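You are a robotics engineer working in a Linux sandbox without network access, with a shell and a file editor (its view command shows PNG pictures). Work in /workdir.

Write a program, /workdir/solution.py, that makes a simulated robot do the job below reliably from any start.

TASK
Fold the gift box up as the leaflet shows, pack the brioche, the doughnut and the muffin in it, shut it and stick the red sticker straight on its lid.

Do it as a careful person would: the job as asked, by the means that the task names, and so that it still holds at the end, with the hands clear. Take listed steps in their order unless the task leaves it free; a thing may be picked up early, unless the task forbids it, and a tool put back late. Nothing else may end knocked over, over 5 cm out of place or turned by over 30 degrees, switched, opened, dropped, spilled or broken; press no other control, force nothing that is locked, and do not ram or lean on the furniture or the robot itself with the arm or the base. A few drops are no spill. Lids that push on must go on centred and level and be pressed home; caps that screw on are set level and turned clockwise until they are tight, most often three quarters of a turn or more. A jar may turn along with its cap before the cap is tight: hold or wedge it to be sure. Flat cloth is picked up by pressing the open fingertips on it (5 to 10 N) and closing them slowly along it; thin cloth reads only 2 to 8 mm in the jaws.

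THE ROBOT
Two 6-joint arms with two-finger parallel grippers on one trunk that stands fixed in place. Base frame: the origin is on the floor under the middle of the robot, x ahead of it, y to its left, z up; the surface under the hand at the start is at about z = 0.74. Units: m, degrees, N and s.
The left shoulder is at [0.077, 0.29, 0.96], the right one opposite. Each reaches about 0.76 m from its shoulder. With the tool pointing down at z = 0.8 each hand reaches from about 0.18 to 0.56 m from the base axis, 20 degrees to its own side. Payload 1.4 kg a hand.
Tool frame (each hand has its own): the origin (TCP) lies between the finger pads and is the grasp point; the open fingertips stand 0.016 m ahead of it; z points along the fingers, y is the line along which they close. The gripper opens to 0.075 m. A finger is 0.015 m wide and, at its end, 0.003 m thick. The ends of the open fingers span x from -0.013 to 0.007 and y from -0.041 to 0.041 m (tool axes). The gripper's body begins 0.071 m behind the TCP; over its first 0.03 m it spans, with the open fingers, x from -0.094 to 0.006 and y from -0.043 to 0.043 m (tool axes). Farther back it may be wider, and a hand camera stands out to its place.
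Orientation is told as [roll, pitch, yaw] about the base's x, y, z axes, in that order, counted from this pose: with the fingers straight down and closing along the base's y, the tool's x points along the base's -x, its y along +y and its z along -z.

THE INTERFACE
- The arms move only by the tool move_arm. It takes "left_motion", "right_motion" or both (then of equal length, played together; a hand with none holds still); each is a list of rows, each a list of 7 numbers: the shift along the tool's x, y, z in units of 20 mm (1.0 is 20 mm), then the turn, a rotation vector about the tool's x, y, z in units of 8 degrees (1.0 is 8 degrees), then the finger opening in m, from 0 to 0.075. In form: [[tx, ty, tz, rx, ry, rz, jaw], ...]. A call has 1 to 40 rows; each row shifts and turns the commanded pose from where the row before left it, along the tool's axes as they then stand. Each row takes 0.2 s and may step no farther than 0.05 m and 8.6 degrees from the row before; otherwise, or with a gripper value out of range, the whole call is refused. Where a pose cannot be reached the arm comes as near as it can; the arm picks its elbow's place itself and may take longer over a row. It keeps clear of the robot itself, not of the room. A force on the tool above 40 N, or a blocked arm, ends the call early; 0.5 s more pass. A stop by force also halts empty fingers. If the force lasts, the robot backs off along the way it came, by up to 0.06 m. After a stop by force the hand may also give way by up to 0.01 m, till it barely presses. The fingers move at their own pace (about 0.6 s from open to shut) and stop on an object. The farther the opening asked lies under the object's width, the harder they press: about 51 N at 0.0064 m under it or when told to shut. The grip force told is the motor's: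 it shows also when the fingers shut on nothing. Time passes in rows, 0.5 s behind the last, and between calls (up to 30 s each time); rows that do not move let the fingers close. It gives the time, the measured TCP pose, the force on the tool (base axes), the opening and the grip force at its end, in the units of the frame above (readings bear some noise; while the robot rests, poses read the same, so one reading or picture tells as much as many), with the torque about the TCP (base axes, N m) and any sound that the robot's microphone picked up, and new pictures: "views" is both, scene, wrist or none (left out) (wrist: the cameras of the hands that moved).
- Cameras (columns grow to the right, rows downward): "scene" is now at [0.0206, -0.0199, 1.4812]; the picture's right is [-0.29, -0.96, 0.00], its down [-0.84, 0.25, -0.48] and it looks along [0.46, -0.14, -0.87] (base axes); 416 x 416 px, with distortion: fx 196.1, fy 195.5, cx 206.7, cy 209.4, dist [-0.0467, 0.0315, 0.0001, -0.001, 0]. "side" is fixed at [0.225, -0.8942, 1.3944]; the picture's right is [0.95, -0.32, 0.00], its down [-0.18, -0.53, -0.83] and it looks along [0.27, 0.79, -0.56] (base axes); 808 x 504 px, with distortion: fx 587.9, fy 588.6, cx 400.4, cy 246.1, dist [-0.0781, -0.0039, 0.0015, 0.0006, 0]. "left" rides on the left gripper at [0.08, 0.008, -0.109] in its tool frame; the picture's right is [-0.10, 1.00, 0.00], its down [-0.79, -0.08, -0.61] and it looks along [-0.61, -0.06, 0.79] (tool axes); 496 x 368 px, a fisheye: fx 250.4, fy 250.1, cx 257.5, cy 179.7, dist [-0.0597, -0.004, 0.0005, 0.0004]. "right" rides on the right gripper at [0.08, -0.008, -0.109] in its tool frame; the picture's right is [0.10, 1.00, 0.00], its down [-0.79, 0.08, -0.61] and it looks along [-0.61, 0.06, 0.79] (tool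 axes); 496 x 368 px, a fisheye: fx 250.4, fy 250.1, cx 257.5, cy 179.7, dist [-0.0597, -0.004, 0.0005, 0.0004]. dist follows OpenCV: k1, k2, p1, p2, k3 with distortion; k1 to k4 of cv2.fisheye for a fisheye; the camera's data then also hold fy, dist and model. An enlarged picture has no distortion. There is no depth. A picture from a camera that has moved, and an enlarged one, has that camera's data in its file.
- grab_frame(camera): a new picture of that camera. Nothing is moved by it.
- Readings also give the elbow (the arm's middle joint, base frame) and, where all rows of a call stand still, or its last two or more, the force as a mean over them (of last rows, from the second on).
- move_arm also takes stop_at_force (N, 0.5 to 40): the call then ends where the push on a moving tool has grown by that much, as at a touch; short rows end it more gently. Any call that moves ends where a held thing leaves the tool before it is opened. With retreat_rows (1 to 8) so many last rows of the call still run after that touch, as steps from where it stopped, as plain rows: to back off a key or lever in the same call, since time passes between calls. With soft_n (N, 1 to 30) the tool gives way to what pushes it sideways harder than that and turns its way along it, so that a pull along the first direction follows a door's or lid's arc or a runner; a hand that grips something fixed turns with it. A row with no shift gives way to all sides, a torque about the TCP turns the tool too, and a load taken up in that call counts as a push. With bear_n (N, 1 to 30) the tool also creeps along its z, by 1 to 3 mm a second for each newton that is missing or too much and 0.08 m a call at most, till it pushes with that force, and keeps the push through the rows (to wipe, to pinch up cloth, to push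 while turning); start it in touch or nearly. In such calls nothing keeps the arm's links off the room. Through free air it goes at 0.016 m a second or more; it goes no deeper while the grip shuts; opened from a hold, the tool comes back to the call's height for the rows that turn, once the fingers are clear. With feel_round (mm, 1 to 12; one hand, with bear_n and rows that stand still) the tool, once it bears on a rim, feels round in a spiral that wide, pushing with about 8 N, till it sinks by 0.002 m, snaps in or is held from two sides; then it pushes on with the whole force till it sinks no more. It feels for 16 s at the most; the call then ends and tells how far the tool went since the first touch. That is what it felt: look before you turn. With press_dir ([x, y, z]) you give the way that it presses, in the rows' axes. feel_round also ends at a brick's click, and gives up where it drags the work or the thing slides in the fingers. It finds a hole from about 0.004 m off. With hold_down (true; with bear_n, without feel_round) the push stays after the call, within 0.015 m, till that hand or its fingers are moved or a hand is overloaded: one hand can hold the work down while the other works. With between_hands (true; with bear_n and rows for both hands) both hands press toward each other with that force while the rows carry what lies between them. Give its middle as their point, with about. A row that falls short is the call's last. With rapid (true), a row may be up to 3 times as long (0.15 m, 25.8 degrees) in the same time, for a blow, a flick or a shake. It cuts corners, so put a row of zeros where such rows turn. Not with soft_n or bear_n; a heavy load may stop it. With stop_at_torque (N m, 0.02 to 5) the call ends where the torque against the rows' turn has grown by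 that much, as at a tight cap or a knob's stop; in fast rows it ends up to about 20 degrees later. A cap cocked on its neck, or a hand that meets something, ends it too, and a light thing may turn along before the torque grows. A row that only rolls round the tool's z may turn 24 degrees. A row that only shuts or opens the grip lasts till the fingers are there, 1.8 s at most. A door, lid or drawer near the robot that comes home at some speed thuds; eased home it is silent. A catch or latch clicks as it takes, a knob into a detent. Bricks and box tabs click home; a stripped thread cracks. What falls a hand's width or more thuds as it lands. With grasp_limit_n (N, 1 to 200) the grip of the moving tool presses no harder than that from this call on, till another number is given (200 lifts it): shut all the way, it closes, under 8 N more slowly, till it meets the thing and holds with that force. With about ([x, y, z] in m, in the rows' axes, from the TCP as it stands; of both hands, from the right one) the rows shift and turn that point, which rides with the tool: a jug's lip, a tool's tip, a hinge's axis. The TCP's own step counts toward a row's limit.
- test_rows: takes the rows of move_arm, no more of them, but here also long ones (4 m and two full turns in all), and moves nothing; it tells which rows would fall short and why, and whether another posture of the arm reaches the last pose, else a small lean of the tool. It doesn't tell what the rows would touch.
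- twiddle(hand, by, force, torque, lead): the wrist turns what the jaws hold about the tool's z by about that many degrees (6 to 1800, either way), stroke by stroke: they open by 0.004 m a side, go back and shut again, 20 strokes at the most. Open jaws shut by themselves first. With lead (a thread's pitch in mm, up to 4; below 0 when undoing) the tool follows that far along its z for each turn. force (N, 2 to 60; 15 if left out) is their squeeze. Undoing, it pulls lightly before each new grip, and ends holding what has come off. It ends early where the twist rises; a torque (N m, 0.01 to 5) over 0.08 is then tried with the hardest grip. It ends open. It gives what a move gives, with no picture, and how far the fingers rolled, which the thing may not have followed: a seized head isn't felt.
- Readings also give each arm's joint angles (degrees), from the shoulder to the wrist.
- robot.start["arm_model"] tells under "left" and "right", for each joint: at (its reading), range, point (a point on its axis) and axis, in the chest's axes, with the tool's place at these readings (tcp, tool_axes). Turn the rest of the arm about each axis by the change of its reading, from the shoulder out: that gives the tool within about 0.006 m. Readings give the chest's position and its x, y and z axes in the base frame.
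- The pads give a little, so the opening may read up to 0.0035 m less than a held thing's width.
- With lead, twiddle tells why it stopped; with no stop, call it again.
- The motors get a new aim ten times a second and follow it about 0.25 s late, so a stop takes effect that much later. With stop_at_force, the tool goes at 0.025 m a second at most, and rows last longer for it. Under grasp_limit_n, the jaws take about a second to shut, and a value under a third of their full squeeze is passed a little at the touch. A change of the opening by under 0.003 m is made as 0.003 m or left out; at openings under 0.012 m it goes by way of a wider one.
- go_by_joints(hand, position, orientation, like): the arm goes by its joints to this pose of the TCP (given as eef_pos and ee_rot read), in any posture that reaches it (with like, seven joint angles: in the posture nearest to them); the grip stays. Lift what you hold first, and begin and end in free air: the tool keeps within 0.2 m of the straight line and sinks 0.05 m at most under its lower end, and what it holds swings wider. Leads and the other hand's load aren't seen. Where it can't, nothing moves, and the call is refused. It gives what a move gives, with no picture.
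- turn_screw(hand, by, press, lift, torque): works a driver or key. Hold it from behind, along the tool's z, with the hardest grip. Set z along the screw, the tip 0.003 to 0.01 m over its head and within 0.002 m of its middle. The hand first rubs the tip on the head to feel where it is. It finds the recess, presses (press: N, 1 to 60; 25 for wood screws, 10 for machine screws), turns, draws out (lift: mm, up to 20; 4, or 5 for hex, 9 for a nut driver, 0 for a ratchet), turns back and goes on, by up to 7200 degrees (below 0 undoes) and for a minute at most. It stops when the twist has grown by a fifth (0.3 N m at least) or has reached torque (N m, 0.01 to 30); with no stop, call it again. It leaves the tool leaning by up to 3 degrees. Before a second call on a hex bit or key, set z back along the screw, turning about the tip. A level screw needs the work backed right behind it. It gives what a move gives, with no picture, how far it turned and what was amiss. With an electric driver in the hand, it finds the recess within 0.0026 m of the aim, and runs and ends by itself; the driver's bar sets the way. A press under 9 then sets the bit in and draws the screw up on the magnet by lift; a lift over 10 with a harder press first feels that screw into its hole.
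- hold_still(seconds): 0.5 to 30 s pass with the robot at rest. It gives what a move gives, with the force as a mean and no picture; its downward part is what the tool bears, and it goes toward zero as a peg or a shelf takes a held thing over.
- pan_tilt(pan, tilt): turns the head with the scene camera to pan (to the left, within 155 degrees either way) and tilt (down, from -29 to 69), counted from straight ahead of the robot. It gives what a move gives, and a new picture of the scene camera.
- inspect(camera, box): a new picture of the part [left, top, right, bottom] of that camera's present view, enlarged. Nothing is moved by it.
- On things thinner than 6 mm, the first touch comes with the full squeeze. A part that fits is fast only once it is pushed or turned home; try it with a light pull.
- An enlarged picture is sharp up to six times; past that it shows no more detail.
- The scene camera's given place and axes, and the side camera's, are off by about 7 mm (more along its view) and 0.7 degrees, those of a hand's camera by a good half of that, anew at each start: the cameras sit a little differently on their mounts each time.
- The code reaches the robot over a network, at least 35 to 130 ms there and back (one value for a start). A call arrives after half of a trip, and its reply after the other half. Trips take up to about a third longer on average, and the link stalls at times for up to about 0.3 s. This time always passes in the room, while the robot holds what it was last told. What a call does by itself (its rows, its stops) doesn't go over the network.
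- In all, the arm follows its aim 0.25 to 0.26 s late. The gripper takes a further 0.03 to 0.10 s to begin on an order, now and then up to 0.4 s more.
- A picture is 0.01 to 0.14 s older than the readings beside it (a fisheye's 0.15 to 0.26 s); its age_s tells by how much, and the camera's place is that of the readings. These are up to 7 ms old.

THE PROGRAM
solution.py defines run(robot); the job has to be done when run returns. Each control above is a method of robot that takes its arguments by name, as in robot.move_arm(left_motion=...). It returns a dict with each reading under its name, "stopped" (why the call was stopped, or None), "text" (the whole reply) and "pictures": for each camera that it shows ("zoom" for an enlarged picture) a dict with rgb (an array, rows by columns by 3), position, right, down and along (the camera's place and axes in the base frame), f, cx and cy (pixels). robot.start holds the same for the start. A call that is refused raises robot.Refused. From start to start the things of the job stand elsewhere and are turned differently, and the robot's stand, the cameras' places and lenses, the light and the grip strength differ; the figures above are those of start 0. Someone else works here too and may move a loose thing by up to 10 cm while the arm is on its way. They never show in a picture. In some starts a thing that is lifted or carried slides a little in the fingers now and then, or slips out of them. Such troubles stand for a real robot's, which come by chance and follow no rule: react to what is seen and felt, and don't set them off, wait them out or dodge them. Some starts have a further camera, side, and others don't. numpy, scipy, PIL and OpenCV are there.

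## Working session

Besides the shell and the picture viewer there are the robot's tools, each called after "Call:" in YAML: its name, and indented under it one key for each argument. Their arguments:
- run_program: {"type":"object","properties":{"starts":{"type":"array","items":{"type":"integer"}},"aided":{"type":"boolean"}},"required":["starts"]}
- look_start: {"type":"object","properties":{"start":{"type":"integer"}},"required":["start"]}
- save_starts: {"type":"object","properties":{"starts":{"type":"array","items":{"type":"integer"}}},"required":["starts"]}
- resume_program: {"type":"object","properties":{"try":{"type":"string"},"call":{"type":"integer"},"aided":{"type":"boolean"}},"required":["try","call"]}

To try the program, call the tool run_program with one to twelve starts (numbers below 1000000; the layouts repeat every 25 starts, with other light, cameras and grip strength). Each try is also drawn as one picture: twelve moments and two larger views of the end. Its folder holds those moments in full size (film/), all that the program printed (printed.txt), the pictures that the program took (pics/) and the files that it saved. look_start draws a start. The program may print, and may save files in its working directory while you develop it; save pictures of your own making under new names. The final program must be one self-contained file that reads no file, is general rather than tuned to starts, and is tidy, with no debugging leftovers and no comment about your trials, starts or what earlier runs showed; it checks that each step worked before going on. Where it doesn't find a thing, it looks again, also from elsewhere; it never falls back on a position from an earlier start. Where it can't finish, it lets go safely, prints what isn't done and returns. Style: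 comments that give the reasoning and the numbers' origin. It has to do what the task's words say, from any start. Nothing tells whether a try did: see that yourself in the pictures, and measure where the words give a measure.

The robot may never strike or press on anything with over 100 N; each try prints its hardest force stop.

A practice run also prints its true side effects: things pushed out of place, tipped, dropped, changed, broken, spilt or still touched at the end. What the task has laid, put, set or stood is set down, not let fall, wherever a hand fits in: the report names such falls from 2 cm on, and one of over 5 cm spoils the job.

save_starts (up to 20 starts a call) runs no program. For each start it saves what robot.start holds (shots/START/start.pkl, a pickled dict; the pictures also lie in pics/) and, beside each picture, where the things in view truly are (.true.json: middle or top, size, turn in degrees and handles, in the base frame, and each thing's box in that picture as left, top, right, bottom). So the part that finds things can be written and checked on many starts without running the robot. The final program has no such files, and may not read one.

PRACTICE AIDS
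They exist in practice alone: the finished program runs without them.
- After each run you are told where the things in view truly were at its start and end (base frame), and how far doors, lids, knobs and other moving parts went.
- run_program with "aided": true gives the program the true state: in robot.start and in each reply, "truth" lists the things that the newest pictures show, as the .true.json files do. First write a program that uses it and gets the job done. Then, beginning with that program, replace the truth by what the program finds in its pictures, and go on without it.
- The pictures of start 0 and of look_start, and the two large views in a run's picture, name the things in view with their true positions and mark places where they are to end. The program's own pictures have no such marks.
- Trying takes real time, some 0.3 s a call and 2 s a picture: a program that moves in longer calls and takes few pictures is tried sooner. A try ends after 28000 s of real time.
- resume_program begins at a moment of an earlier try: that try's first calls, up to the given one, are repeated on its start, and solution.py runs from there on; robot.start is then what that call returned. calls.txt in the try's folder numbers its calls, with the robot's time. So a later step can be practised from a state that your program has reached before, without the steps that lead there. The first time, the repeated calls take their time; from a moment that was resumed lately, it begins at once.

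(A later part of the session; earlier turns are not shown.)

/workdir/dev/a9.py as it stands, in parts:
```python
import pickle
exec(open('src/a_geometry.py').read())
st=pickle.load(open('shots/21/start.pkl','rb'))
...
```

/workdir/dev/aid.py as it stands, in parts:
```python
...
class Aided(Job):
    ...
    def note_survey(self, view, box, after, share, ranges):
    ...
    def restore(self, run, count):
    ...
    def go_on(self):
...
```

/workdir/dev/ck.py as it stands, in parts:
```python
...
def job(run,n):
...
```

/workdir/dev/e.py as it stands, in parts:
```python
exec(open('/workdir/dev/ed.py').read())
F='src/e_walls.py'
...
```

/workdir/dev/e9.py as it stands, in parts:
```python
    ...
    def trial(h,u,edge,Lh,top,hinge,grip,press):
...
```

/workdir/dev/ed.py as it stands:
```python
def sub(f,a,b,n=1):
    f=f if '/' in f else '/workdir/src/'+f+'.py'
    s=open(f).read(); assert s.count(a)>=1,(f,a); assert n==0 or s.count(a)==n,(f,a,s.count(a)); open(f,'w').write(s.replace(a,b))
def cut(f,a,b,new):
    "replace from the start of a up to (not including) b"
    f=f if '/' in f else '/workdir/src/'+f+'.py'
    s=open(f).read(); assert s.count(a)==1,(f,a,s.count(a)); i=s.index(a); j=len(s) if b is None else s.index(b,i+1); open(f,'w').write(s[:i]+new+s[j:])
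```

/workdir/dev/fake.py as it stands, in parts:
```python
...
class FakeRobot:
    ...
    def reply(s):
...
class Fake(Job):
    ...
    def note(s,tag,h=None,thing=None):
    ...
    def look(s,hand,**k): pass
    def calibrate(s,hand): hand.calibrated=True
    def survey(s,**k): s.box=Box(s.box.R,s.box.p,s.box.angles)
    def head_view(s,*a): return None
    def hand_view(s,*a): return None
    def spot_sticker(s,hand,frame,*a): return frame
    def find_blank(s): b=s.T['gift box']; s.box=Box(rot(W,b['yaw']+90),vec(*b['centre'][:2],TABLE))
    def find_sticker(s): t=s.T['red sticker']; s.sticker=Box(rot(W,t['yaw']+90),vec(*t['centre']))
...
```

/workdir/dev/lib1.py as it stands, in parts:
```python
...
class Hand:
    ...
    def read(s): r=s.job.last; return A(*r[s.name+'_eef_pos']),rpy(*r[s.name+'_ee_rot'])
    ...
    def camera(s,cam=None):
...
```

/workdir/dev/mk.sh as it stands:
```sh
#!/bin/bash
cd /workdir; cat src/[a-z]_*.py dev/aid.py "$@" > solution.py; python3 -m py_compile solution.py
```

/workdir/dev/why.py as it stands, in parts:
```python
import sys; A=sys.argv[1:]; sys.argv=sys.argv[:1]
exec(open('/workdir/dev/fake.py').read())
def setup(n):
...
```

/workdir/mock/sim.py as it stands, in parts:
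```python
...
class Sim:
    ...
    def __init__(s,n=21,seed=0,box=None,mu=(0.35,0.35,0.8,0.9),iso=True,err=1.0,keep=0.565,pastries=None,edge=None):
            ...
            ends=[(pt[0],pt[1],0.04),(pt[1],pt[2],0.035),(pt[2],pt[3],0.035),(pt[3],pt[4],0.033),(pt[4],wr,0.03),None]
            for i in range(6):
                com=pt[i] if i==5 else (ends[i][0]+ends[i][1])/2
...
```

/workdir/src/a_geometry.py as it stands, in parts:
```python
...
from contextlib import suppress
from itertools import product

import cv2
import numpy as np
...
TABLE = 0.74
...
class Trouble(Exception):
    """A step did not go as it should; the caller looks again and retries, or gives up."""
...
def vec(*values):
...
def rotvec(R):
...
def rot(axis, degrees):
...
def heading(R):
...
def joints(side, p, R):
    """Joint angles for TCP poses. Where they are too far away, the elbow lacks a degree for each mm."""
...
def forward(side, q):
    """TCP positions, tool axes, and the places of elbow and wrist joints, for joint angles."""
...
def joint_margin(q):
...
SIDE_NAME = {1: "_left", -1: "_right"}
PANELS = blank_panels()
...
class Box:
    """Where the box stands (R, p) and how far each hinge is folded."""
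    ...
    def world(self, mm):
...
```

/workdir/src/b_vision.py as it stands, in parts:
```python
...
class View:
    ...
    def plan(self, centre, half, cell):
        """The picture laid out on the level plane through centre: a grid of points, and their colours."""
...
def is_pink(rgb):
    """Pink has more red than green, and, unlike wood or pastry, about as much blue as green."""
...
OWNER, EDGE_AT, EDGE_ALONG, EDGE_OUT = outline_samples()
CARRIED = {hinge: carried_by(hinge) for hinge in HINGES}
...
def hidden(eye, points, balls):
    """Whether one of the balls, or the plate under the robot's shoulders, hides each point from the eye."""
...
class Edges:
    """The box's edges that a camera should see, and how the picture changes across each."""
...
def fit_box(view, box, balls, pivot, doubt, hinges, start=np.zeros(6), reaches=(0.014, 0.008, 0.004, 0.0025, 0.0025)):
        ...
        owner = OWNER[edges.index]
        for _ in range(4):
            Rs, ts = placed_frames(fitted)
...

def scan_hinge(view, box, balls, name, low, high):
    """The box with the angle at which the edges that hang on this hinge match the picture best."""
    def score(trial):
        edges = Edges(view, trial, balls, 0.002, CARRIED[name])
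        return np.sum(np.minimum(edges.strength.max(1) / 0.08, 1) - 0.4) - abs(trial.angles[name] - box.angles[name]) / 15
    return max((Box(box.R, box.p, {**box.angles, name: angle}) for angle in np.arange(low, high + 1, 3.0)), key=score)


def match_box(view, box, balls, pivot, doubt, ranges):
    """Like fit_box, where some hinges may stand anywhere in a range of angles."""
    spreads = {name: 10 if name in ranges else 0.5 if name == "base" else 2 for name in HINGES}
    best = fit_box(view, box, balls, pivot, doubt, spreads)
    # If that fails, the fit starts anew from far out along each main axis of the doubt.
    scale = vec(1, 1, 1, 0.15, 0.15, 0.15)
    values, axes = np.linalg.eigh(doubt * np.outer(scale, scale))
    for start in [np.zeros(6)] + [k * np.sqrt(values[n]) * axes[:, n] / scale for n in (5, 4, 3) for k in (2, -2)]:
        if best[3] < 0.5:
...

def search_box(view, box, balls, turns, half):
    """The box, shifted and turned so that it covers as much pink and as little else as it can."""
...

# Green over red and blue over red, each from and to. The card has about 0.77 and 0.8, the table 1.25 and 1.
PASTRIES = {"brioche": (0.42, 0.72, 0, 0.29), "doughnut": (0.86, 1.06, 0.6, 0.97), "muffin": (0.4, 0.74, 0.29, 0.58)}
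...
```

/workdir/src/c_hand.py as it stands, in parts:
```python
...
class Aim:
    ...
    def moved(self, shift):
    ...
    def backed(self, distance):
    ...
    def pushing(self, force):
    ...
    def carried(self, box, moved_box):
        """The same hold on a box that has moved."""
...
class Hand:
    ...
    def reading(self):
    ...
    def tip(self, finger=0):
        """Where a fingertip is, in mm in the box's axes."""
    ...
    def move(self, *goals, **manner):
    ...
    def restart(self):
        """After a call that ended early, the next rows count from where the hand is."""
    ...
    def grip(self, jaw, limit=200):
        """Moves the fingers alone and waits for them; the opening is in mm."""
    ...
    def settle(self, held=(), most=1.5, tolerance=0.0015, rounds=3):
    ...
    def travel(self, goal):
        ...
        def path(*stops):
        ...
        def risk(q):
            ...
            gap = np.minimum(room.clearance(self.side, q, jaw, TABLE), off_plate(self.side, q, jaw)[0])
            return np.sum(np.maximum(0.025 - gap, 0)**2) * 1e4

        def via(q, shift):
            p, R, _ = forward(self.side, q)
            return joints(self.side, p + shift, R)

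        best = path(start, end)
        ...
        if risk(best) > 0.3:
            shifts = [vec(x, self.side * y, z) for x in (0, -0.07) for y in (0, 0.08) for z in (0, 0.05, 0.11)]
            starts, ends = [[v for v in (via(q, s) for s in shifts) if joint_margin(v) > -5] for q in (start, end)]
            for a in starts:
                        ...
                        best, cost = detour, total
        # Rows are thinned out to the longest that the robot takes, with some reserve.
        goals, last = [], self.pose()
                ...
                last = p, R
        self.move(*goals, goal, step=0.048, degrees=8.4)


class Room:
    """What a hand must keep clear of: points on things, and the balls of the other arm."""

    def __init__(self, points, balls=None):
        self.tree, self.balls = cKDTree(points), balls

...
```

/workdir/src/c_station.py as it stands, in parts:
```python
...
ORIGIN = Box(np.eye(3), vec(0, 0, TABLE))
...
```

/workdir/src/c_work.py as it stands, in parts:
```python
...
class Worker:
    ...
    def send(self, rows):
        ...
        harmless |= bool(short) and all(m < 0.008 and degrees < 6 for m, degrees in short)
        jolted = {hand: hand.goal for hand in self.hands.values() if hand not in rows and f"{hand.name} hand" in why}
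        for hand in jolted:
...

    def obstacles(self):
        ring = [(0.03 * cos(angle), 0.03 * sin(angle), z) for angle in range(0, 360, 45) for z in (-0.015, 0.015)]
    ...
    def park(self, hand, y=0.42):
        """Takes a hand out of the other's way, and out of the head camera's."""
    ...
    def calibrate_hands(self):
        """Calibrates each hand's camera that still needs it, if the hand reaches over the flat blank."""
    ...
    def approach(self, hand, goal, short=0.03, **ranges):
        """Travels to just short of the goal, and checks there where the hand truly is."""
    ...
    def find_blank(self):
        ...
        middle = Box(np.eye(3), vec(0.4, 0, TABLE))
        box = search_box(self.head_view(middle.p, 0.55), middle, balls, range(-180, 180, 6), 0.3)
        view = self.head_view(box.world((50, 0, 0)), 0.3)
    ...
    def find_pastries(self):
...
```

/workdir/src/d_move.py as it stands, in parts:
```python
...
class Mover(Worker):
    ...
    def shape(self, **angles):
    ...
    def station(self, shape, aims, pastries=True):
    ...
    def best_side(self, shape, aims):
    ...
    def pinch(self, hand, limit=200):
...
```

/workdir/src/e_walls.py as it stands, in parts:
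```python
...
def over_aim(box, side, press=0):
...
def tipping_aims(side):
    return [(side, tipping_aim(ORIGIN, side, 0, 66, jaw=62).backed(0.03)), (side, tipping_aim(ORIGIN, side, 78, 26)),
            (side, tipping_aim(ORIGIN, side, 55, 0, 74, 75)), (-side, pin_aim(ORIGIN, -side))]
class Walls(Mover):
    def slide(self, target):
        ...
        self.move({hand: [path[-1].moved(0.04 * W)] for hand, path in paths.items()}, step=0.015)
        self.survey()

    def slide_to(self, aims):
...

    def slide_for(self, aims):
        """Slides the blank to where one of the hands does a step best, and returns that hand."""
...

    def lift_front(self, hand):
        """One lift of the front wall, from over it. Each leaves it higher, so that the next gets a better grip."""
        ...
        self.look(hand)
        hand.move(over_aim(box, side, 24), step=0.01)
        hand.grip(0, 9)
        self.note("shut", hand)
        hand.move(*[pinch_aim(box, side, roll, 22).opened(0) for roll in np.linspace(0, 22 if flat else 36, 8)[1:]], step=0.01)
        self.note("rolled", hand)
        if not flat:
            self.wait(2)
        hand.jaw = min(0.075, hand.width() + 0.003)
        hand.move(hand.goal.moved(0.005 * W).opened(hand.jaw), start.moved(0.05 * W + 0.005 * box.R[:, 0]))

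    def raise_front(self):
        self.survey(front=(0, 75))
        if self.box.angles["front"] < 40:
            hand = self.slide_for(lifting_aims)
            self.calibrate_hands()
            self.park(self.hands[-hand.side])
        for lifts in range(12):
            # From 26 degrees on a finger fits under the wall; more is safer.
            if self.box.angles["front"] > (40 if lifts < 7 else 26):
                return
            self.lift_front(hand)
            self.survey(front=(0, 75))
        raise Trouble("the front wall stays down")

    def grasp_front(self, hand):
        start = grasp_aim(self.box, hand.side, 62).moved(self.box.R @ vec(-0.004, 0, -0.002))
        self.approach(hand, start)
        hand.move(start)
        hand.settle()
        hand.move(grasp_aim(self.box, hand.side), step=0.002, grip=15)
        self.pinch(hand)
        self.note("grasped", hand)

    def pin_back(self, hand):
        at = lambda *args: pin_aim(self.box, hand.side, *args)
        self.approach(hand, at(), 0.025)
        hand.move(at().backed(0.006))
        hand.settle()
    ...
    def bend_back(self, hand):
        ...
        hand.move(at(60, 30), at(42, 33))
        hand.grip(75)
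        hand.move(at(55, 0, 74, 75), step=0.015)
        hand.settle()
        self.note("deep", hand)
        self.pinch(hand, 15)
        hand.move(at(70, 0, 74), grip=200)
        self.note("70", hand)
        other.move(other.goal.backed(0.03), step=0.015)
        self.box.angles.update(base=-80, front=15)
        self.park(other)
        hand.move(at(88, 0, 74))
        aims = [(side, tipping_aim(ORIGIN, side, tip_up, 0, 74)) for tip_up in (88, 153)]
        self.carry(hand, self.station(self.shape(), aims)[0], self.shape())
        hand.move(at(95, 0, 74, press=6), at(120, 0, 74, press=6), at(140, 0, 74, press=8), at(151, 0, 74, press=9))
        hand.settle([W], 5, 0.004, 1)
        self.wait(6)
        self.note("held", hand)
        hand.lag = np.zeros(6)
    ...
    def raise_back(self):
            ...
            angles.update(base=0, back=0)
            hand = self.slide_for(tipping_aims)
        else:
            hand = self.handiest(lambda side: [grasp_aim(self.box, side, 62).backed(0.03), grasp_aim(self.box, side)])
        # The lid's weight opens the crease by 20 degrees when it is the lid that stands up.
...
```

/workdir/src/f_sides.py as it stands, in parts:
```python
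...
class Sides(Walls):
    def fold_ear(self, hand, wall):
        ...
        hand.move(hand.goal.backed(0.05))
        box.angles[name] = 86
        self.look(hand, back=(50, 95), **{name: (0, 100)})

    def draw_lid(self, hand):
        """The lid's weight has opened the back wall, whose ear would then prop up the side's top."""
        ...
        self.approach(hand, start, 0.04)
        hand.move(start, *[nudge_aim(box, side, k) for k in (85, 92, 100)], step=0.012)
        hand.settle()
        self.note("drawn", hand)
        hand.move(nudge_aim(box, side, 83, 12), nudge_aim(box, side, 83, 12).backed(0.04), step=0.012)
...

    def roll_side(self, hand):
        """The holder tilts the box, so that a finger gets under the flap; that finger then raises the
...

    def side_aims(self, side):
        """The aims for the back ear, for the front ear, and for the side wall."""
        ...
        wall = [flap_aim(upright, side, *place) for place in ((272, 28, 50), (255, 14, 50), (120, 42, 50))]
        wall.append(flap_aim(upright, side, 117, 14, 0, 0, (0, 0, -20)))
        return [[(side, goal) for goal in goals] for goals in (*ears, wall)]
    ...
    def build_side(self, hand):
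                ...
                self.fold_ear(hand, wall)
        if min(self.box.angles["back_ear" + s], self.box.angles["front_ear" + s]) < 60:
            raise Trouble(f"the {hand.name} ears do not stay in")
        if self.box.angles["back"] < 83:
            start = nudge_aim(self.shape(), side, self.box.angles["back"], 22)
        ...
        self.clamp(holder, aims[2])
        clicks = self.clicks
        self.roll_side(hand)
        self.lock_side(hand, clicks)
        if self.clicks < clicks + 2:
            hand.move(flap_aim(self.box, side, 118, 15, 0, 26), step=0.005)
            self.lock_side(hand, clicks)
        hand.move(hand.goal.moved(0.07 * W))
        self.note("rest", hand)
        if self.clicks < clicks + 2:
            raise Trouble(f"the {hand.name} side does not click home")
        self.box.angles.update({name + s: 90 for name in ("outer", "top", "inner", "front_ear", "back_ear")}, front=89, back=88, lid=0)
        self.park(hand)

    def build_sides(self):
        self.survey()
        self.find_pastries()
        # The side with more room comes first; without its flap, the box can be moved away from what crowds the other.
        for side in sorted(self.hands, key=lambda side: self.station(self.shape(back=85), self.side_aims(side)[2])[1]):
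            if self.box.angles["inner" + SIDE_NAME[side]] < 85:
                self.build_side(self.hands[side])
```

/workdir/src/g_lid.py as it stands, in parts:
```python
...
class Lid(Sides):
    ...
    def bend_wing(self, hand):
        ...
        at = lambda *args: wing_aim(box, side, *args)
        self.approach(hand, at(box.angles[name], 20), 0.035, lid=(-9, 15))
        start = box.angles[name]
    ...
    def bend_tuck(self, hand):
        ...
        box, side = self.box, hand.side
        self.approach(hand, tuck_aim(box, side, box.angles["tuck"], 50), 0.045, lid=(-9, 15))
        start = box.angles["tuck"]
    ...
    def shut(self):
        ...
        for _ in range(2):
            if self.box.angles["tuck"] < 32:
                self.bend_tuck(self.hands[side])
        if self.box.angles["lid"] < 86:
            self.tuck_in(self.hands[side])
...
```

```bash
cd /workdir && cp -r src /tmp/src_062 && cat > /tmp/p1.py <<'EOF'
exec(open('/workdir/dev/ed.py').read())
# 1 send
cut('c_work','        jolted = {hand','    def obstacles','''        # A stop takes the push off a hand that stood still, too.
        idle = {hand: hand.goal for hand in self.hands.values() if hand not in rows and reply["stopped"]}
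        for hand in idle:
            hand.restart()
        if self.jolts > 6 or not harmless:
            raise Trouble(f"an arm stopped: {why}")
        for hand, goal in idle.items():
            hand.move(goal)
        return row

''')
# 2 travel
sub('c_hand','''            return np.sum(np.maximum(0.025 - gap, 0)**2) * 1e4

        def via(q, shift):
            p, R, _ = forward(self.side, q)
            return joints(self.side, p + shift, R)
''','''            return np.sum(np.maximum(0.025 - gap, 0)**2) * 1e4 + 30 * np.sum(gap < 0.002)

        def vias(q):
            p, R, _ = forward(self.side, q)
            shifts = [vec(x, self.side * y, z) for x in (0, -0.07) for y in (0, 0.08) for z in (0, 0.05, 0.11)]
            postures = [joints(self.side, p + shift, R) for shift in (*shifts, -0.04 * R[:, 2], -0.08 * R[:, 2])]
            return [posture for posture in postures if joint_margin(posture) > -5]
''')
cut('c_hand','            shifts = [vec(x, self.side * y, z) for x in (0, -0.07) for y in (0, 0.08) for z in (0, 0.05, 0.11)]\n            starts','        # Rows are thinned','''            for a, b in product(vias(start), vias(end)):
                detour = path(start, a, b, end)
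                if 0.05 * len(detour) < cost and (total := risk(detour) + 0.05 * len(detour)) < cost:
                    best, cost = detour, total
''')
sub('c_hand','''        self.move(*goals, goal, step=0.048, degrees=8.4)
''','''        self.move(*goals, goal, step=0.048, degrees=8.4)
        # Rows are steps, so one that was lost would spoil all later moves; in free air that shows.
        p, R = self.reading()
        if np.linalg.norm(p - self.command[0]) > 0.02 or np.linalg.norm(rotvec(R.T @ self.command[1])) > 0.09:
            self.job.note(f"HEAL {(p - self.command[0]) * 1000} {np.degrees(rotvec(R.T @ self.command[1]))}")
            self.restart()
            self.move(goal)
''')
# 3 lift
sub('e_walls','''        hand.move(over_aim(box, side, 24), step=0.01)
        hand.grip(0, 9)
''','''        hand.move(over_aim(box, side, 24), step=0.01)
        if flat:
            # Both fingertips are down now, so any slope beyond the card's thickness is the reading's error.
            slope = (hand.tip(side)[2] - hand.tip(-side)[2] - 1.5) / 75
            hand.error[9:] += np.clip(slope, -0.08, 0.08) * box.R[:, 1]
            self.note(f"slope {np.degrees(slope):.1f}")
            hand.move(over_aim(box, side, 24))
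        hand.grip(0, 9)
''')
cut('e_walls','    def raise_front','    def pin_back','''    def raise_front(self):
        self.survey(front=(0, 75))
        side = self.best_side(self.shape(), lifting_aims)
        for lifts in range(12):
            # From 26 degrees on a finger fits under the wall; more is safer.
            if self.box.angles["front"] > (40 if lifts < 7 else 26):
                return
            if lifts % 3 == 0:
                # Each lift drags the blank a few mm. If the wall still lies flat, the other hand tries.
                side *= -1 if lifts and self.box.angles["front"] < 4 else 1
                self.slide_to(lifting_aims(side))
                self.calibrate_hands()
                self.park(self.hands[-side])
            self.lift_front(self.hands[side])
            self.survey(front=(0, 75))
        raise Trouble("the front wall stays down")

    def grasp_front(self, hand):
        start = grasp_aim(self.box, hand.side, 62).moved(self.box.R @ vec(-0.004, 0, -0.002))
        self.approach(hand, start, 0.05)
        hand.move(start)
        hand.settle()
        hand.move(grasp_aim(self.box, hand.side), step=0.002, grip=15)
        self.pinch(hand)
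        self.note("grasped", hand)

''')
cut('e_walls','    def slide_for','    def lift_front','')
sub('e_walls','''            hand = self.slide_for(tipping_aims)
''','''            hand = self.hands[self.best_side(self.shape(), tipping_aims)]
            self.slide_to(tipping_aims(hand.side))
''')
sub('e_walls','tipping_aim(ORIGIN, side, 0, 66, jaw=62).backed(0.03)','tipping_aim(ORIGIN, side, 0, 66, jaw=62).backed(0.05)')
sub('e_walls','grasp_aim(self.box, side, 62).backed(0.03)','grasp_aim(self.box, side, 62).backed(0.05)')
# 4 bend_back
cut('e_walls','        hand.grip(75)\n','        other.move(other.goal.backed(0.03)','''        hand.grip(75)
        self.box.angles.update(base=-36, front=52)
        self.glance(base=(-60, -15), front=(30, 80))
        self.note(f"rest {self.box.angles['base']:.0f} {self.box.angles['front']:.0f}", hand)
        # The open jaws come in 18 degrees steeper than the base lies, to pass on both sides of it.
        hand.move(at(np.clip(18 - self.box.angles["base"], 40, 62), 0, 74, 75), step=0.015)
        hand.settle()
        self.note("deep", hand)
        self.pinch(hand, 15)
        hand.move(at(70, 0, 74), grip=200)
        self.box.angles.update(base=-65, front=5)
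        self.glance(base=(-80, -20), front=(0, 70))
        self.note(f"70: {self.box.angles['base']:.0f} {self.box.angles['front']:.0f}", hand)
        if self.box.angles["front"] > 25 and self.box.angles["base"] > -55:
            self.box.angles.update(base=-30, front=55)
            raise Trouble(f"the {hand.name} hand does not have the base")
''')
cut('c_work','    def survey','    def find_blank','''    def glance(self, margin=0.05, search=False, **ranges):
        """Finds the box, and some hinges, with the head camera. Tells whether that worked."""
        surface = self.box.surface()
        centre = (surface.min(0) + surface.max(0)) / 2
        view, balls = self.head_view(centre, np.abs(surface - centre).max() + margin), self.balls()
        guesses = [self.box]
        if search:
            changes = [{}] + [{name: angle} for name, span in ranges.items() for angle in np.linspace(*span, 4)]
            shapes = [Box(self.box.R, self.box.p, {**self.box.angles, **change}) for change in changes]
            guesses = search_box(view, shapes, balls, range(-70, 71, 5), 0.18)[:4]
        doubt = np.diag(vec(0.012, 0.012, 0.001, 0.004, 0.004, 0.06)**2)
        for guess in guesses:
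            box, _, after, share = match_box(view, guess, balls, guess.p, doubt, ranges)
            self.note_survey(view, box, after, share, ranges)
            if share > 0.65 and (np.sqrt(np.diag(after)[[0, 1, 5]]) < (0.0012, 0.0012, 0.008)).all():
                angles = {**self.box.angles, **{name: box.angles[name] for name in ranges}}
                # The fit may have the box a little above or below the table, along the line of sight.
                place = view.p + (box.p - view.p) * (TABLE - view.p[2]) / (box.p[2] - view.p[2])
                self.box = Box(rot(W, heading(box.R)), place, angles)
                return True
        return False

    def survey(self, **ranges):
        """Glances at the box; if need be, again with the free hands out of the way, and then all round."""
        if self.glance(**ranges):
            return
        for hand in self.hands.values():
            if not hand.holding:
                self.park(hand)
        if not self.glance(0.1, **ranges) and not self.glance(0.15, True, **ranges):
            raise Trouble("the head camera does not find the box")

''')
sub('c_work','box = search_box(self.head_view(middle.p, 0.55), middle, balls, range(-180, 180, 6), 0.3)','box = search_box(self.head_view(middle.p, 0.55), [middle], balls, range(-180, 180, 6), 0.3)[0]')
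cut('b_vision','def search_box','# Green over red','''def search_box(view, shapes, balls, turns, half):
    """Each shape of the box, shifted and turned so that it covers as much pink and as little else
    as it can. The best comes first."""
    cell, side, place = 0.006, 60, shapes[0].p
    points, rgb = view.plan(place, half + cell * side, cell)
    pink = np.where(hidden(view.p, points, balls) | (rgb.sum(-1) == 0), 0, 2 * is_pink(rgb) - 1).astype(np.float32)

    def cover(box, angle):
        rays = place + (box.surface() - place) @ rot(W, angle).T - view.p
        shadow = view.p + rays * (TABLE - view.p[2]) / rays[:, 2:] - place
        template = np.zeros((2 * side + 1,) * 2, np.float32)
        template[tuple(np.clip(np.round(shadow[:, :2] / cell).astype(int) + side, 0, 2 * side).T)] = 1
        match = cv2.matchTemplate(pink, cv2.morphologyEx(template, cv2.MORPH_CLOSE, np.ones((3, 3))), cv2.TM_CCORR)
        row, column = np.unravel_index(match.argmax(), match.shape)
        return -match.max(), Box(rot(W, angle) @ box.R, points[row + side, column + side], box.angles)

    found = [min((cover(box, angle) for angle in turns), key=itemgetter(0)) for box in shapes]
    return [box for _, box in sorted(found, key=itemgetter(0))]


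''')
sub('a_geometry','from itertools import product\n','from itertools import product\nfrom operator import itemgetter\n')
# 6 scan
cut('b_vision','def scan_hinge','def match_box','''def scan_hinge(view, box, balls, name, low, high):
    """The box with the angle at which the edges that hang on this hinge match the picture best."""
    axis, at = PANELS[name][1]

    def score(trial):
        edges = Edges(view, trial, balls, 0.008, CARRIED[name])
        here, inside, outside = (np.minimum(edges.strength[:, np.abs(edges.offsets - shift) < 0.003].max(1) / 0.08, 1)
                                 for shift in (0, -0.007, 0.007))
        # An edge counts by what it has over its surroundings, and less near the crease, where it hardly moves.
        lever = np.minimum(np.abs(EDGE_AT[edges.index, axis] - at / 1000) / 0.02, 1)
        return lever @ (here - (inside + outside) / 2 - 0.15) - abs(trial.angles[name] - box.angles[name]) / 15

    return max((Box(box.R, box.p, {**box.angles, name: angle}) for angle in np.arange(low, high + 1, 3.0)), key=score)


''')
sub('g_lid','self.approach(hand, at(box.angles[name], 20), 0.035, lid=(-9, 15))','self.approach(hand, at(box.angles[name], 20), 0.035)')
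sub('g_lid','''                self.survey()
                self.bend_wing''','''                self.survey(lid=(-6, 15))
                self.bend_wing''')
sub('g_lid','box.angles["tuck"], 50), 0.045, lid=(-9, 15))','box.angles["tuck"], 50), 0.045)')
sub('g_lid','''            if self.box.angles["tuck"] < 32:
''','''            if self.box.angles["tuck"] < 32:
                self.survey(lid=(-6, 15))
''')
# 7 nudge
sub('f_sides','''for k in (85, 92, 100)], step=0.012)
        hand.settle()
''','''for k in (85, 92, 96)], step=0.012)
''')
sub('i_job','range(4)','range(6)')
# 5 sides
sub('f_sides','''        box.angles[name] = 86
        self.look(hand, back=(50, 95), **{name: (0, 100)})
''','''        box.angles[name] = 86
        self.park(hand)
        self.survey(back=(50, 95), **{name: (0, 100)})
''')
cut('f_sides','    def roll_side','    def side_aims','''    def lift_flap(self, hand):
        """The holder tilts the box, so that a finger gets under the flap and can raise it."""
        box, side, holder = self.box, hand.side, self.hands[-hand.side]
        at = lambda *args: flap_aim(box, side, *args)
        held, pivot, R = holder.goal, box.world((0, -116 * side, 0)), rot(box.R[:, 0], 7 * side)
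        self.approach(hand, at(255, 16, 50), 0.02)
        holder.move(held.carried(box, Box(R @ box.R, pivot + R @ (box.p - pivot))))
        holder.settle([W], 3)
        hand.move(at(255, 14, 50))
        hand.settle()
        self.note("tilted", holder)
        hand.move(at(200, 14, 50), step=0.015)
        holder.lag = np.zeros(6)
        holder.move(*[held.backed(0)] * 3, held.pushing(-18 * W))
        self.note("under", hand)
        hand.move(at(180, 34, 50), at(174, 38, 50, 48), step=0.008)

    def roll_side(self, hand):
        """One finger raises the outer wall, while the other one curls the rest over the ears."""
        s, at = SIDE_NAME[hand.side], lambda *args: flap_aim(self.box, hand.side, *args)
        if self.box.angles["outer" + s] < 35:
            self.lift_flap(hand)
        else:
            self.approach(hand, at(175, 30, 52, 48))
            hand.move(at(175, 30, 52, 48))
            hand.settle()
        hand.move(at(151, 42, 52, 48), step=0.008)
        self.note("up", hand)
        # This is how the flap comes to rest, should it be let go before its tabs are home.
        self.box.angles.update({"outer" + s: 51, "top" + s: 48, "inner" + s: 62})
        hand.move(at(120, 42, 52, 48, (0, -2, 0)), step=0.008)
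        hand.move(*[at(119, 42, lean, 40 + lean / 6, (0, -1.5, -1)) for lean in (38, 25, 12, 0)], degrees=4)
        hand.settle()
        self.note("over", hand)
        hand.move(at(118, 38, 0, 32), at(118, 30, 0, 26), step=0.005)

    def lock_side(self, hand):
        """Squeezes the inner wall upright and rocks it inward, till both its tabs have clicked home."""
        at, clicks = lambda *args: flap_aim(self.box, hand.side, *args), self.clicks
        for squeeze in (30, 50, 50):
            hand.move(at(118, 15, 0, 26), step=0.005)
            self.note("low", hand)
            hand.grip(0, squeeze)
            self.note("squeezed", hand)
            _, v, z = np.abs(hand.tip())
            for lean in range(0, -26, -5):
                if self.clicks < clicks + 2:
                    hand.move(at(v - 2, z, lean, 0, (0, 0, -8)), step=0.01)
                    self.note(f"rocked {lean}", hand)
            hand.move(hand.goal.backed(0))
            hand.grip(14)
            hand.move(at(118, z, 0, 20), step=0.005)
            if self.clicks >= clicks + 2:
                break
        hand.grip(26)
        hand.move(hand.goal.moved(0.07 * W))

''')
sub('f_sides','wall.append(flap_aim(upright, side, 117, 14, 0, 0, (0, 0, -20)))','wall.append(flap_aim(upright, side, 117, 17, -18, 0, (0, 0, -8)))')
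cut('f_sides','        if min(self.box.angles["back_ear"','        if self.box.angles["back"] < 83','')
cut('f_sides','        clicks = self.clicks\n        self.roll_side',None,'''        self.roll_side(hand)
        self.lock_side(hand)
        self.note("rest", hand)
        self.park(hand)
        self.box.angles.update({name + s: 90 for name in ("outer", "top", "inner", "front_ear", "back_ear")}, front=89, back=88, lid=0)
        # Only the tabs keep the wall upright.
        self.check_sides(side)
        if self.box.angles["outer" + s] < 90:
            raise Trouble(f"the {hand.name} side does not click home")

    def check_sides(self, *sides):
        """Tells by the outer walls whether the sides lie flat, stand half open or are locked."""
        self.survey(**{"outer" + SIDE_NAME[side]: (0, 93) for side in sides})
        for s in (SIDE_NAME[side] for side in sides):
            outer = self.box.angles["outer" + s]
            angles = (90, 90, 90) if outer > 76 else (outer, 48, 62) if outer > 35 else (outer, 0, 0)
            self.box.angles.update(zip(("outer" + s, "top" + s, "inner" + s), angles))

    def build_sides(self):
        self.check_sides(*self.hands)
        self.find_pastries()
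        # The side with more room comes first; without its flap, the box can be moved away from what crowds the other.
        for side in sorted(self.hands, key=lambda side: self.station(self.shape(back=85), self.side_aims(side)[2])[1]):
            if self.box.angles["outer" + SIDE_NAME[side]] < 90:
                self.build_side(self.hands[side])
''')
sub('/workdir/dev/fake.py',"    def survey(s,**k): s.box=Box(s.box.R,s.box.p,s.box.angles)\n","    def glance(s,*a,**k): s.box=Box(s.box.R,s.box.p,s.box.angles); return True\n")
EOF
python3 /tmp/p1.py && dev/mk.sh dev/full.py && sed -n 1,14p src/a_geometry.py && cat dev/fakeall.sh dev/lg.sh dev/sh.sh
```

```text
import re
from contextlib import suppress
from itertools import product
from operator import itemgetter

import cv2
import numpy as np
from scipy.optimize import least_squares
from scipy.spatial import cKDTree
from scipy.spatial.transform import Rotation

TABLE = 0.74
# The plate under the robot's shoulders, which the robot keeps its hands off.
PLATE_FRONT, PLATE_BOTTOM, PLATE_TOP = 0.167, 0.78, 0.862
#!/bin/bash
cd /workdir; export OMP_NUM_THREADS=1 OPENBLAS_NUM_THREADS=1
python3 dev/fake.py ${1:-0 1 2 3 4 5 6 7 8 9 10 11 12} > dev/f1.txt 2>&1 &
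python3 dev/fake.py ${2:-13 14 15 16 17 18 19 20 21 22 23 24} > dev/f2.txt 2>&1; wait
cat dev/f1.txt dev/f2.txt | tr '\n' ' ' | sed 's/####/\n/g; s/Done\.//g; s/pastry moves/pm/g; s/  */ /g; s/bad {}//g' | tr -d "'" | cut -c1-330
#!/bin/bash
# lg.sh run start [n]: step starts + n lines before each trouble
f=/workdir/runs/$1_start$2/log.txt; n=${3:-3}
echo "--- $2: $(grep STEP $f | awk '{printf "%s@%s ", $7, $3}') $(grep END $f | cut -c1-150)"
grep -B$n -A1 -E '^(Trying|CRASH|Not done)' $f | grep -v STEP | cut -c1-${4:-210}
#!/bin/bash
sed -E 's/ (fe|be)[LR]=[0-9]+//g; s/^#([0-9]+) [0-9]+s/\1/; s/.*heard: /   /; s/ t0//' | cut -c1-${1:-140}
```

```bash
cd /workdir && cat > /tmp/p2.py <<'EOF'
exec(open('/workdir/dev/ed.py').read())
sub('f_sides','        self.check_sides(*self.hands)\n','        self.check_sides(*[side for side in self.hands if self.box.angles["outer" + SIDE_NAME[side]] < 90])\n')
EOF
python3 /tmp/p2.py; dev/fakeall.sh "18 4" "21"; ls runs/062_start18/ck_5* | tr '\n' ' '; grep -n "STEP\|squeezed" runs/062_start18/log.txt | tail -5 | cut -c1-220;  grep -n "STEP" runs/062_start21/log.txt | tail -3 | cut -c1-220
```

```text
 layout 18 601s cpu 59 pm 3 slides 1 costs 1:0.0 2:5.5 2:0.0 3:4.9 3:5.1 3:0.0 3:0.0 3:8.1 3:2.5 3:5.1 3:5.4 4:5.3 4:5.3 5:0.6 5:0.0 6:5.6 7:0.5 bad {(arm, r, label, place_sticker): -5, (arm, r, park, travel): -11} 
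 layout 4 632s cpu 62 pm 3 slides 3 costs 1:5.1 1:0.0 2:5.5 2:0.0 3:6.4 3:4.7 3:5.4 3:5.5 3:7.5 3:0.2 3:4.8 3:0.1 4:4.7 4:4.7 5:4.3 5:0.0 6:6.3 7:5.5 7:0.0 bad {(things, r, label, take_sticker): -2} 
 layout 21 604s cpu 47 pm 3 slides 2 costs 1:6.0 1:0.0 2:4.9 2:0.0 3:6.7 3:0.3 3:0.3 3:0.3 3:5.7 3:0.1 3:4.9 3:0.0 4:4.3 4:4.3 5:4.9 5:0.0 6:11.0 7:0.0 bad {(things, r, bend_wings, bend_wing): 0, (things, r, label, take_sticker): -1, (arm, r, label, place_sticker): -3} 
runs/062_start18/ck_50.pkl runs/062_start18/ck_502.pkl runs/062_start18/ck_510.pkl runs/062_start18/ck_520.pkl runs/062_start18/ck_535.pkl runs/062_start18/ck_537.pkl runs/062_start18/ck_546.pkl runs/062_start18/ck_549.pkl runs/062_start18/ck_554.pkl runs/062_start18/ck_564.pkl runs/062_start18/ck_574.pkl runs/062_start18/ck_581.pkl runs/062_start18/ck_591.pkl 125:#520 807s squeezed err[2 4 1] w=4.6 F[0 2 0] box[-3 0 3] 1 t3 front=90 back=90 feL=90 beL=90 innerL=92 outerL=90 topL=88 wingL=172 feR=90 beR=90 innerR=92 outerR=90 topR=87
130:#546 850s squeezed err[5 -3 1] w=4.6 F[0 -1 0] box[-1 1 3] -1 t2 front=90 back=90 feL=90 beL=90 innerL=92 outerL=90 topL=88 wingL=96 feR=89 beR=90 innerR=92 outerR=90 topR=87 wingR=172
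131:== #549 859s real 1468s STEP 6 shut the lid try 0
137:== #574 893s real 1518s STEP 6 shut the lid try 1
144:== #601 930s real 1564s STEP 6 shut the lid try 2
118:== #416 623s real 1107s STEP 5 bend the lid's wings try 0
131:== #463 686s real 1218s STEP 5 bend the lid's wings try 1
137:== #474 694s real 1228s STEP 5 bend the lid's wings try 2
```

```bash
cd /workdir && cat > dev/x1.py <<'EOF'
def experiment(j, L, R):
    j.restore('062_start18', 549)
    j.box.angles['lid'] = 1
    j.tries = 2
    j.go_on()
EOF
dev/mk.sh dev/x1.py
```

```text
(no output)
```

Call:
resume_program:
  try: "062_start18"
  call: 549
  aided: true

```text
start 18: the program ran to its end; ended at 1026 s after 100 calls; force stops 1, the hardest at 40 N; side effects: none; picture: runs/068_start18/film.png
truly, at the start (base frame, m): gift box middle [0.347, -0.084, 0.741], turned -59.0 degrees; brioche middle [0.295, 0.195, 0.757]; gift box inside top [0.35, -0.082, 0.742], turned -59.0 degrees; doughnut middle [0.386, 0.196, 0.758]; muffin middle [0.475, 0.192, 0.758]; red sticker middle [0.473, -0.453, 0.815], turned -110.0 degrees; gift box left back ear middle [0.343, 0.073, 0.741], turned to 0.0 degrees (shut 90.0, open 0.0); gift box left inner wall middle [0.241, 0.09, 0.741], turned to 0.0 degrees (shut 90.0, open 0.0); gift box left wall top middle [0.256, 0.065, 0.741], turned to 0.0 degrees (shut 90.0, open 0.0); cocoa bun packet middle [0.355, -0.74, 0.819], turned -90.0 degrees; gift box left outer wall middle [0.272, 0.039, 0.741], turned to 0.0 degrees (shut 90.0, open 0.0); gift box left lid wing middle [0.417, 0.108, 0.741], turned to 0.0 degrees (shut 90.0, open 0.0); label feeder middle [0.518, -0.469, 0.777], turned -110.0 degrees; sugared bun packet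 middle [0.445, -0.74, 0.819], turned -85.0 degrees; gift box left front ear middle [0.209, -0.009, 0.741], turned to -0.0 degrees (shut 90.0, open 0.0); gift box back wall middle [0.415, -0.043, 0.741], turned to -0.0 degrees (shut 90.0, open 0.0)
truly, at the end (base frame, m): gift box middle [0.334, -0.061, 0.741], turned -103.0 degrees; brioche middle [0.31, -0.135, 0.759]; gift box inside top [0.337, -0.062, 0.742], turned -103.0 degrees; doughnut middle [0.338, -0.082, 0.76]; muffin middle [0.344, -0.025, 0.76]; red sticker middle [0.333, -0.06, 0.796], turned -102.0 degrees; gift box right wall top middle [0.307, -0.172, 0.797], turned to 86.7 degrees (shut 90.0, open 0.0); label feeder middle [0.518, -0.469, 0.777], turned -110.0 degrees; gift box right outer wall middle [0.307, -0.174, 0.769], turned to 89.5 degrees (shut 90.0, open 0.0); gift box right back ear middle [0.336, -0.179, 0.767], turned to 89.5 degrees (shut 90.0, open 0.0); gift box right inner wall middle [0.308, -0.169, 0.77], turned to 92.5 degrees (shut 90.0, open 0.0); gift box right lid wing middle [0.309, -0.164, 0.774], turned to 95.1 degrees (shut 90.0, open 0.0); gift box right front ear middle [0.279, -0.165, 0.768], turned to 89.5 degrees (shut 90.0, open 0.0); cocoa bun packet middle [0.355, -0.74, 0.819], turned -90.0 degrees; gift box lid middle [0.334, -0.061, 0.795], turned to 91.5 degrees (shut 90.0, open 0.0); sugared bun packet middle [0.445, -0.74, 0.819], turned -85.0 degrees
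truly, parts that move: gift box left back ear turns from 90 (shut) to 0 (open) degrees: 0 at the start, -2.2 to 171.9 on the way, 89.5 at the end; gift box left inner wall turns from 90 (shut) to 0 (open) degrees: 0 at the start, -0.1 to 106.4 on the way, 92.2 at the end; gift box left wall top turns from 90 (shut) to 0 (open) degrees: 0 at the start, -0.1 to 103.6 on the way, 87.8 at the end; gift box left outer wall turns from 90 (shut) to 0 (open) degrees: 0 at the start, -1.4 to 90.5 on the way, 89.5 at the end; gift box left lid wing turns from 90 (shut) to 0 (open) degrees: 0 at the start, -0.8 to 172 on the way, 95.5 at the end; gift box left front ear turns from 90 (shut) to 0 (open) degrees: -0 at the start, -3.1 to 161.2 on the way, 89.5 at the end; gift box back wall turns from 90 (shut) to 0 (open) degrees: -0 at the start, -0 to 142.2 on the way, 90.8 at the end; gift box right front ear turns from 90 (shut) to 0 (open) degrees: -0 at the start, -0 to 162.1 on the way, 89.5 at the end
```

```bash
cd /workdir && sed -E 's/ (fe|be|inner|outer|top)[LR]=[0-9]+//g; s/front=(89|90|91) //' runs/068_start18/log.txt | cut -c1-200
```

```text
== #549 859s real 0s STEP 0 find the things try 0
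== #549 859s real 0s STEP 1 raise the front wall try 0
== #549 859s real 0s STEP 2 raise the back wall try 0
== #549 859s real 0s STEP 3 build the side walls try 0
== #549 859s real 0s STEP 4 pack the pastries try 0
== #549 859s real 0s STEP 5 bend the lid's wings try 0
== #549 859s real 0s STEP 6 shut the lid try 0
#550 859s station [330. -60.] -15 cost 5.3 free 5.3  
#553 865s carried [330. -60.] -15 err[0 -1 -1] w=1.2 F[-1 0 1] box[3 -1 3] -1 t2 back=91 wingL=96 wingR=95
#568 890s bent err[0 1 -1] w=1.2 F[-1 0 5] box[-2 -1 3] 1 t2 back=90 lid=3 tuck=81 wingL=96 wingR=95
#587 919s 48 err[-2 0 -1] w=50.0 F[0 0 1] box[0 0 1] -1 t0 back=91 lid=51 tuck=55 wingL=96 wingR=95
#588 920s 50 76 err[-2 0 1] w=44.2 F[-2 -1 2] box[2 0 1] -1 t0 back=91 lid=54 tuck=60 wingL=96 wingR=95
#589 922s 51 92 err[-5 0 -1] w=38.4 F[-3 0 2] box[3 0 1] -1 t0 back=91 lid=58 tuck=74 wingL=96 wingR=95
#590 923s 52 103 err[-4 0 -1] w=35.8 F[-3 1 3] box[3 0 1] -1 t0 back=91 lid=59 tuck=89 wingL=96 wingR=95
#591 924s 53 108 err[0 0 -1] w=35.8 F[-4 0 2] box[5 0 1] -1 t0 back=91 lid=59 tuck=102 wingL=96 wingR=95
#593 925s 57 108 err[0 3 -2] w=35.8 F[-3 1 2] box[6 0 1] -1 t0 back=91 lid=62 tuck=115 wingL=96 wingR=95
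#594 926s 61 108 err[1 3 1] w=35.8 F[-3 1 3] box[6 0 1] -1 t0 back=91 lid=64 tuck=116 wingL=96 wingR=95
#595 927s 65 108 err[1 2 1] w=35.6 F[-3 0 2] box[6 0 1] -1 t0 back=91 lid=67 tuck=116 wingL=96 wingR=95
#596 928s 70 106 err[1 0 -1] w=35.6 F[-3 -2 2] box[5 -1 1] 0 t0 back=91 lid=68 tuck=115 wingL=96 wingR=95
#599 938s 90 err[6 -6 -4] w=60.2 F[0 0 3] box[5 -3 1] 1 t0 back=91 lid=91 tuck=89 wingL=96 wingR=95
== #604 949s real 133s STEP 7 stick the sticker on try 0
#607 949s hold (-1, 0)  
#607 949s station [334.9 -67.4] -13 cost 0.3 free 0.3  
#609 960s sticker [-4.1  1.1 -5.6] [-0.5  0.4  1.2] 1.00  
#613 963s sticker [ 0.3 -0.6  0. ] [ 0.2 -0.  -0.2] 1.00  
#621 972s off err[1 -3 -2] w=0.2 F[1 0 0] box[0 0 1] -0 t0 | red st inhand[23 -10 -20] onbox[196 -351 140] t48 yaw-7 
#628 981s sticker [ 0.6 -1.3  0.1] [-1.   2.5 -1.8] 0.90  
#628 981s over err[0 1 -1] w=0.2 F[-1 0 0] box[0 0 1] -0 t0 | red st inhand[21 -7 -22] onbox[11 0 96] t46 yaw-1 
#636 995s out err[-1 -3 -3] w=12.0 F[0 0 0] box[0 0 1] -0 t0 | red st inhand[61 -10 -42] onbox[-1 1 58] t5 yaw1 
#646 1020s dabbed err[1 2 -5] w=0.0 F[0 0 0] box[0 0 1] -0 t0 | red st inhand[-32 -2 -50] onbox[-1 1 56] t2 yaw1 
#649 1025s stuck [-1.6  1.6 -0.2] 1.5 1.00  
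Done.
== END #649 1025s real 272s back=91 lid=92 tuck=88 wingL=96 wingR=95
```

View /workdir/runs/068_start18/film.png

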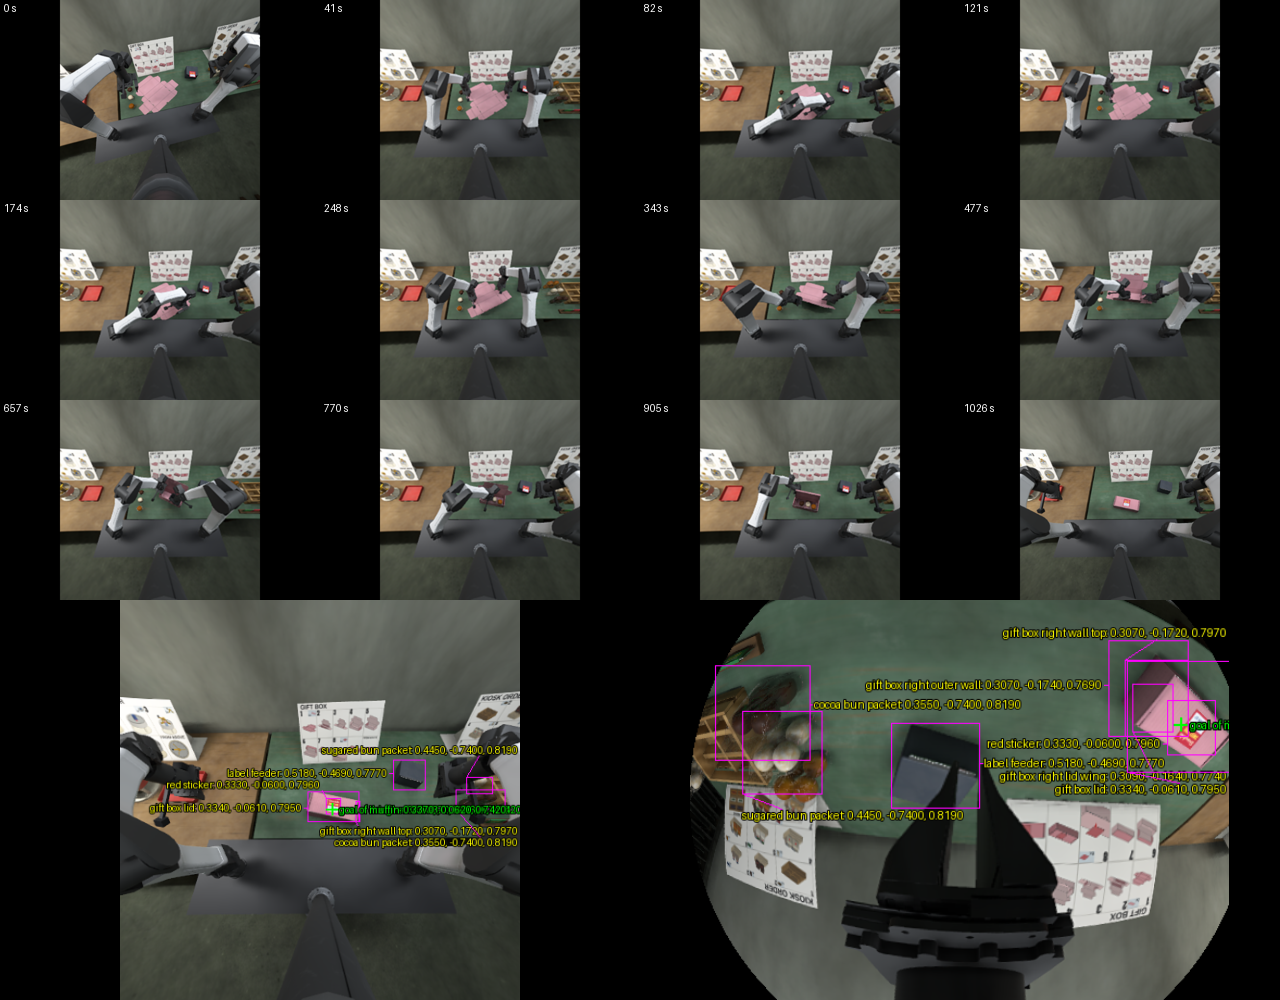

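```bash
cd /workdir && cat > dev/full.py <<'EOF'
def experiment(j, L, R):
    j.tries = 3
    j.work()
EOF
dev/mk.sh dev/full.py
```

```text
(no output)
```

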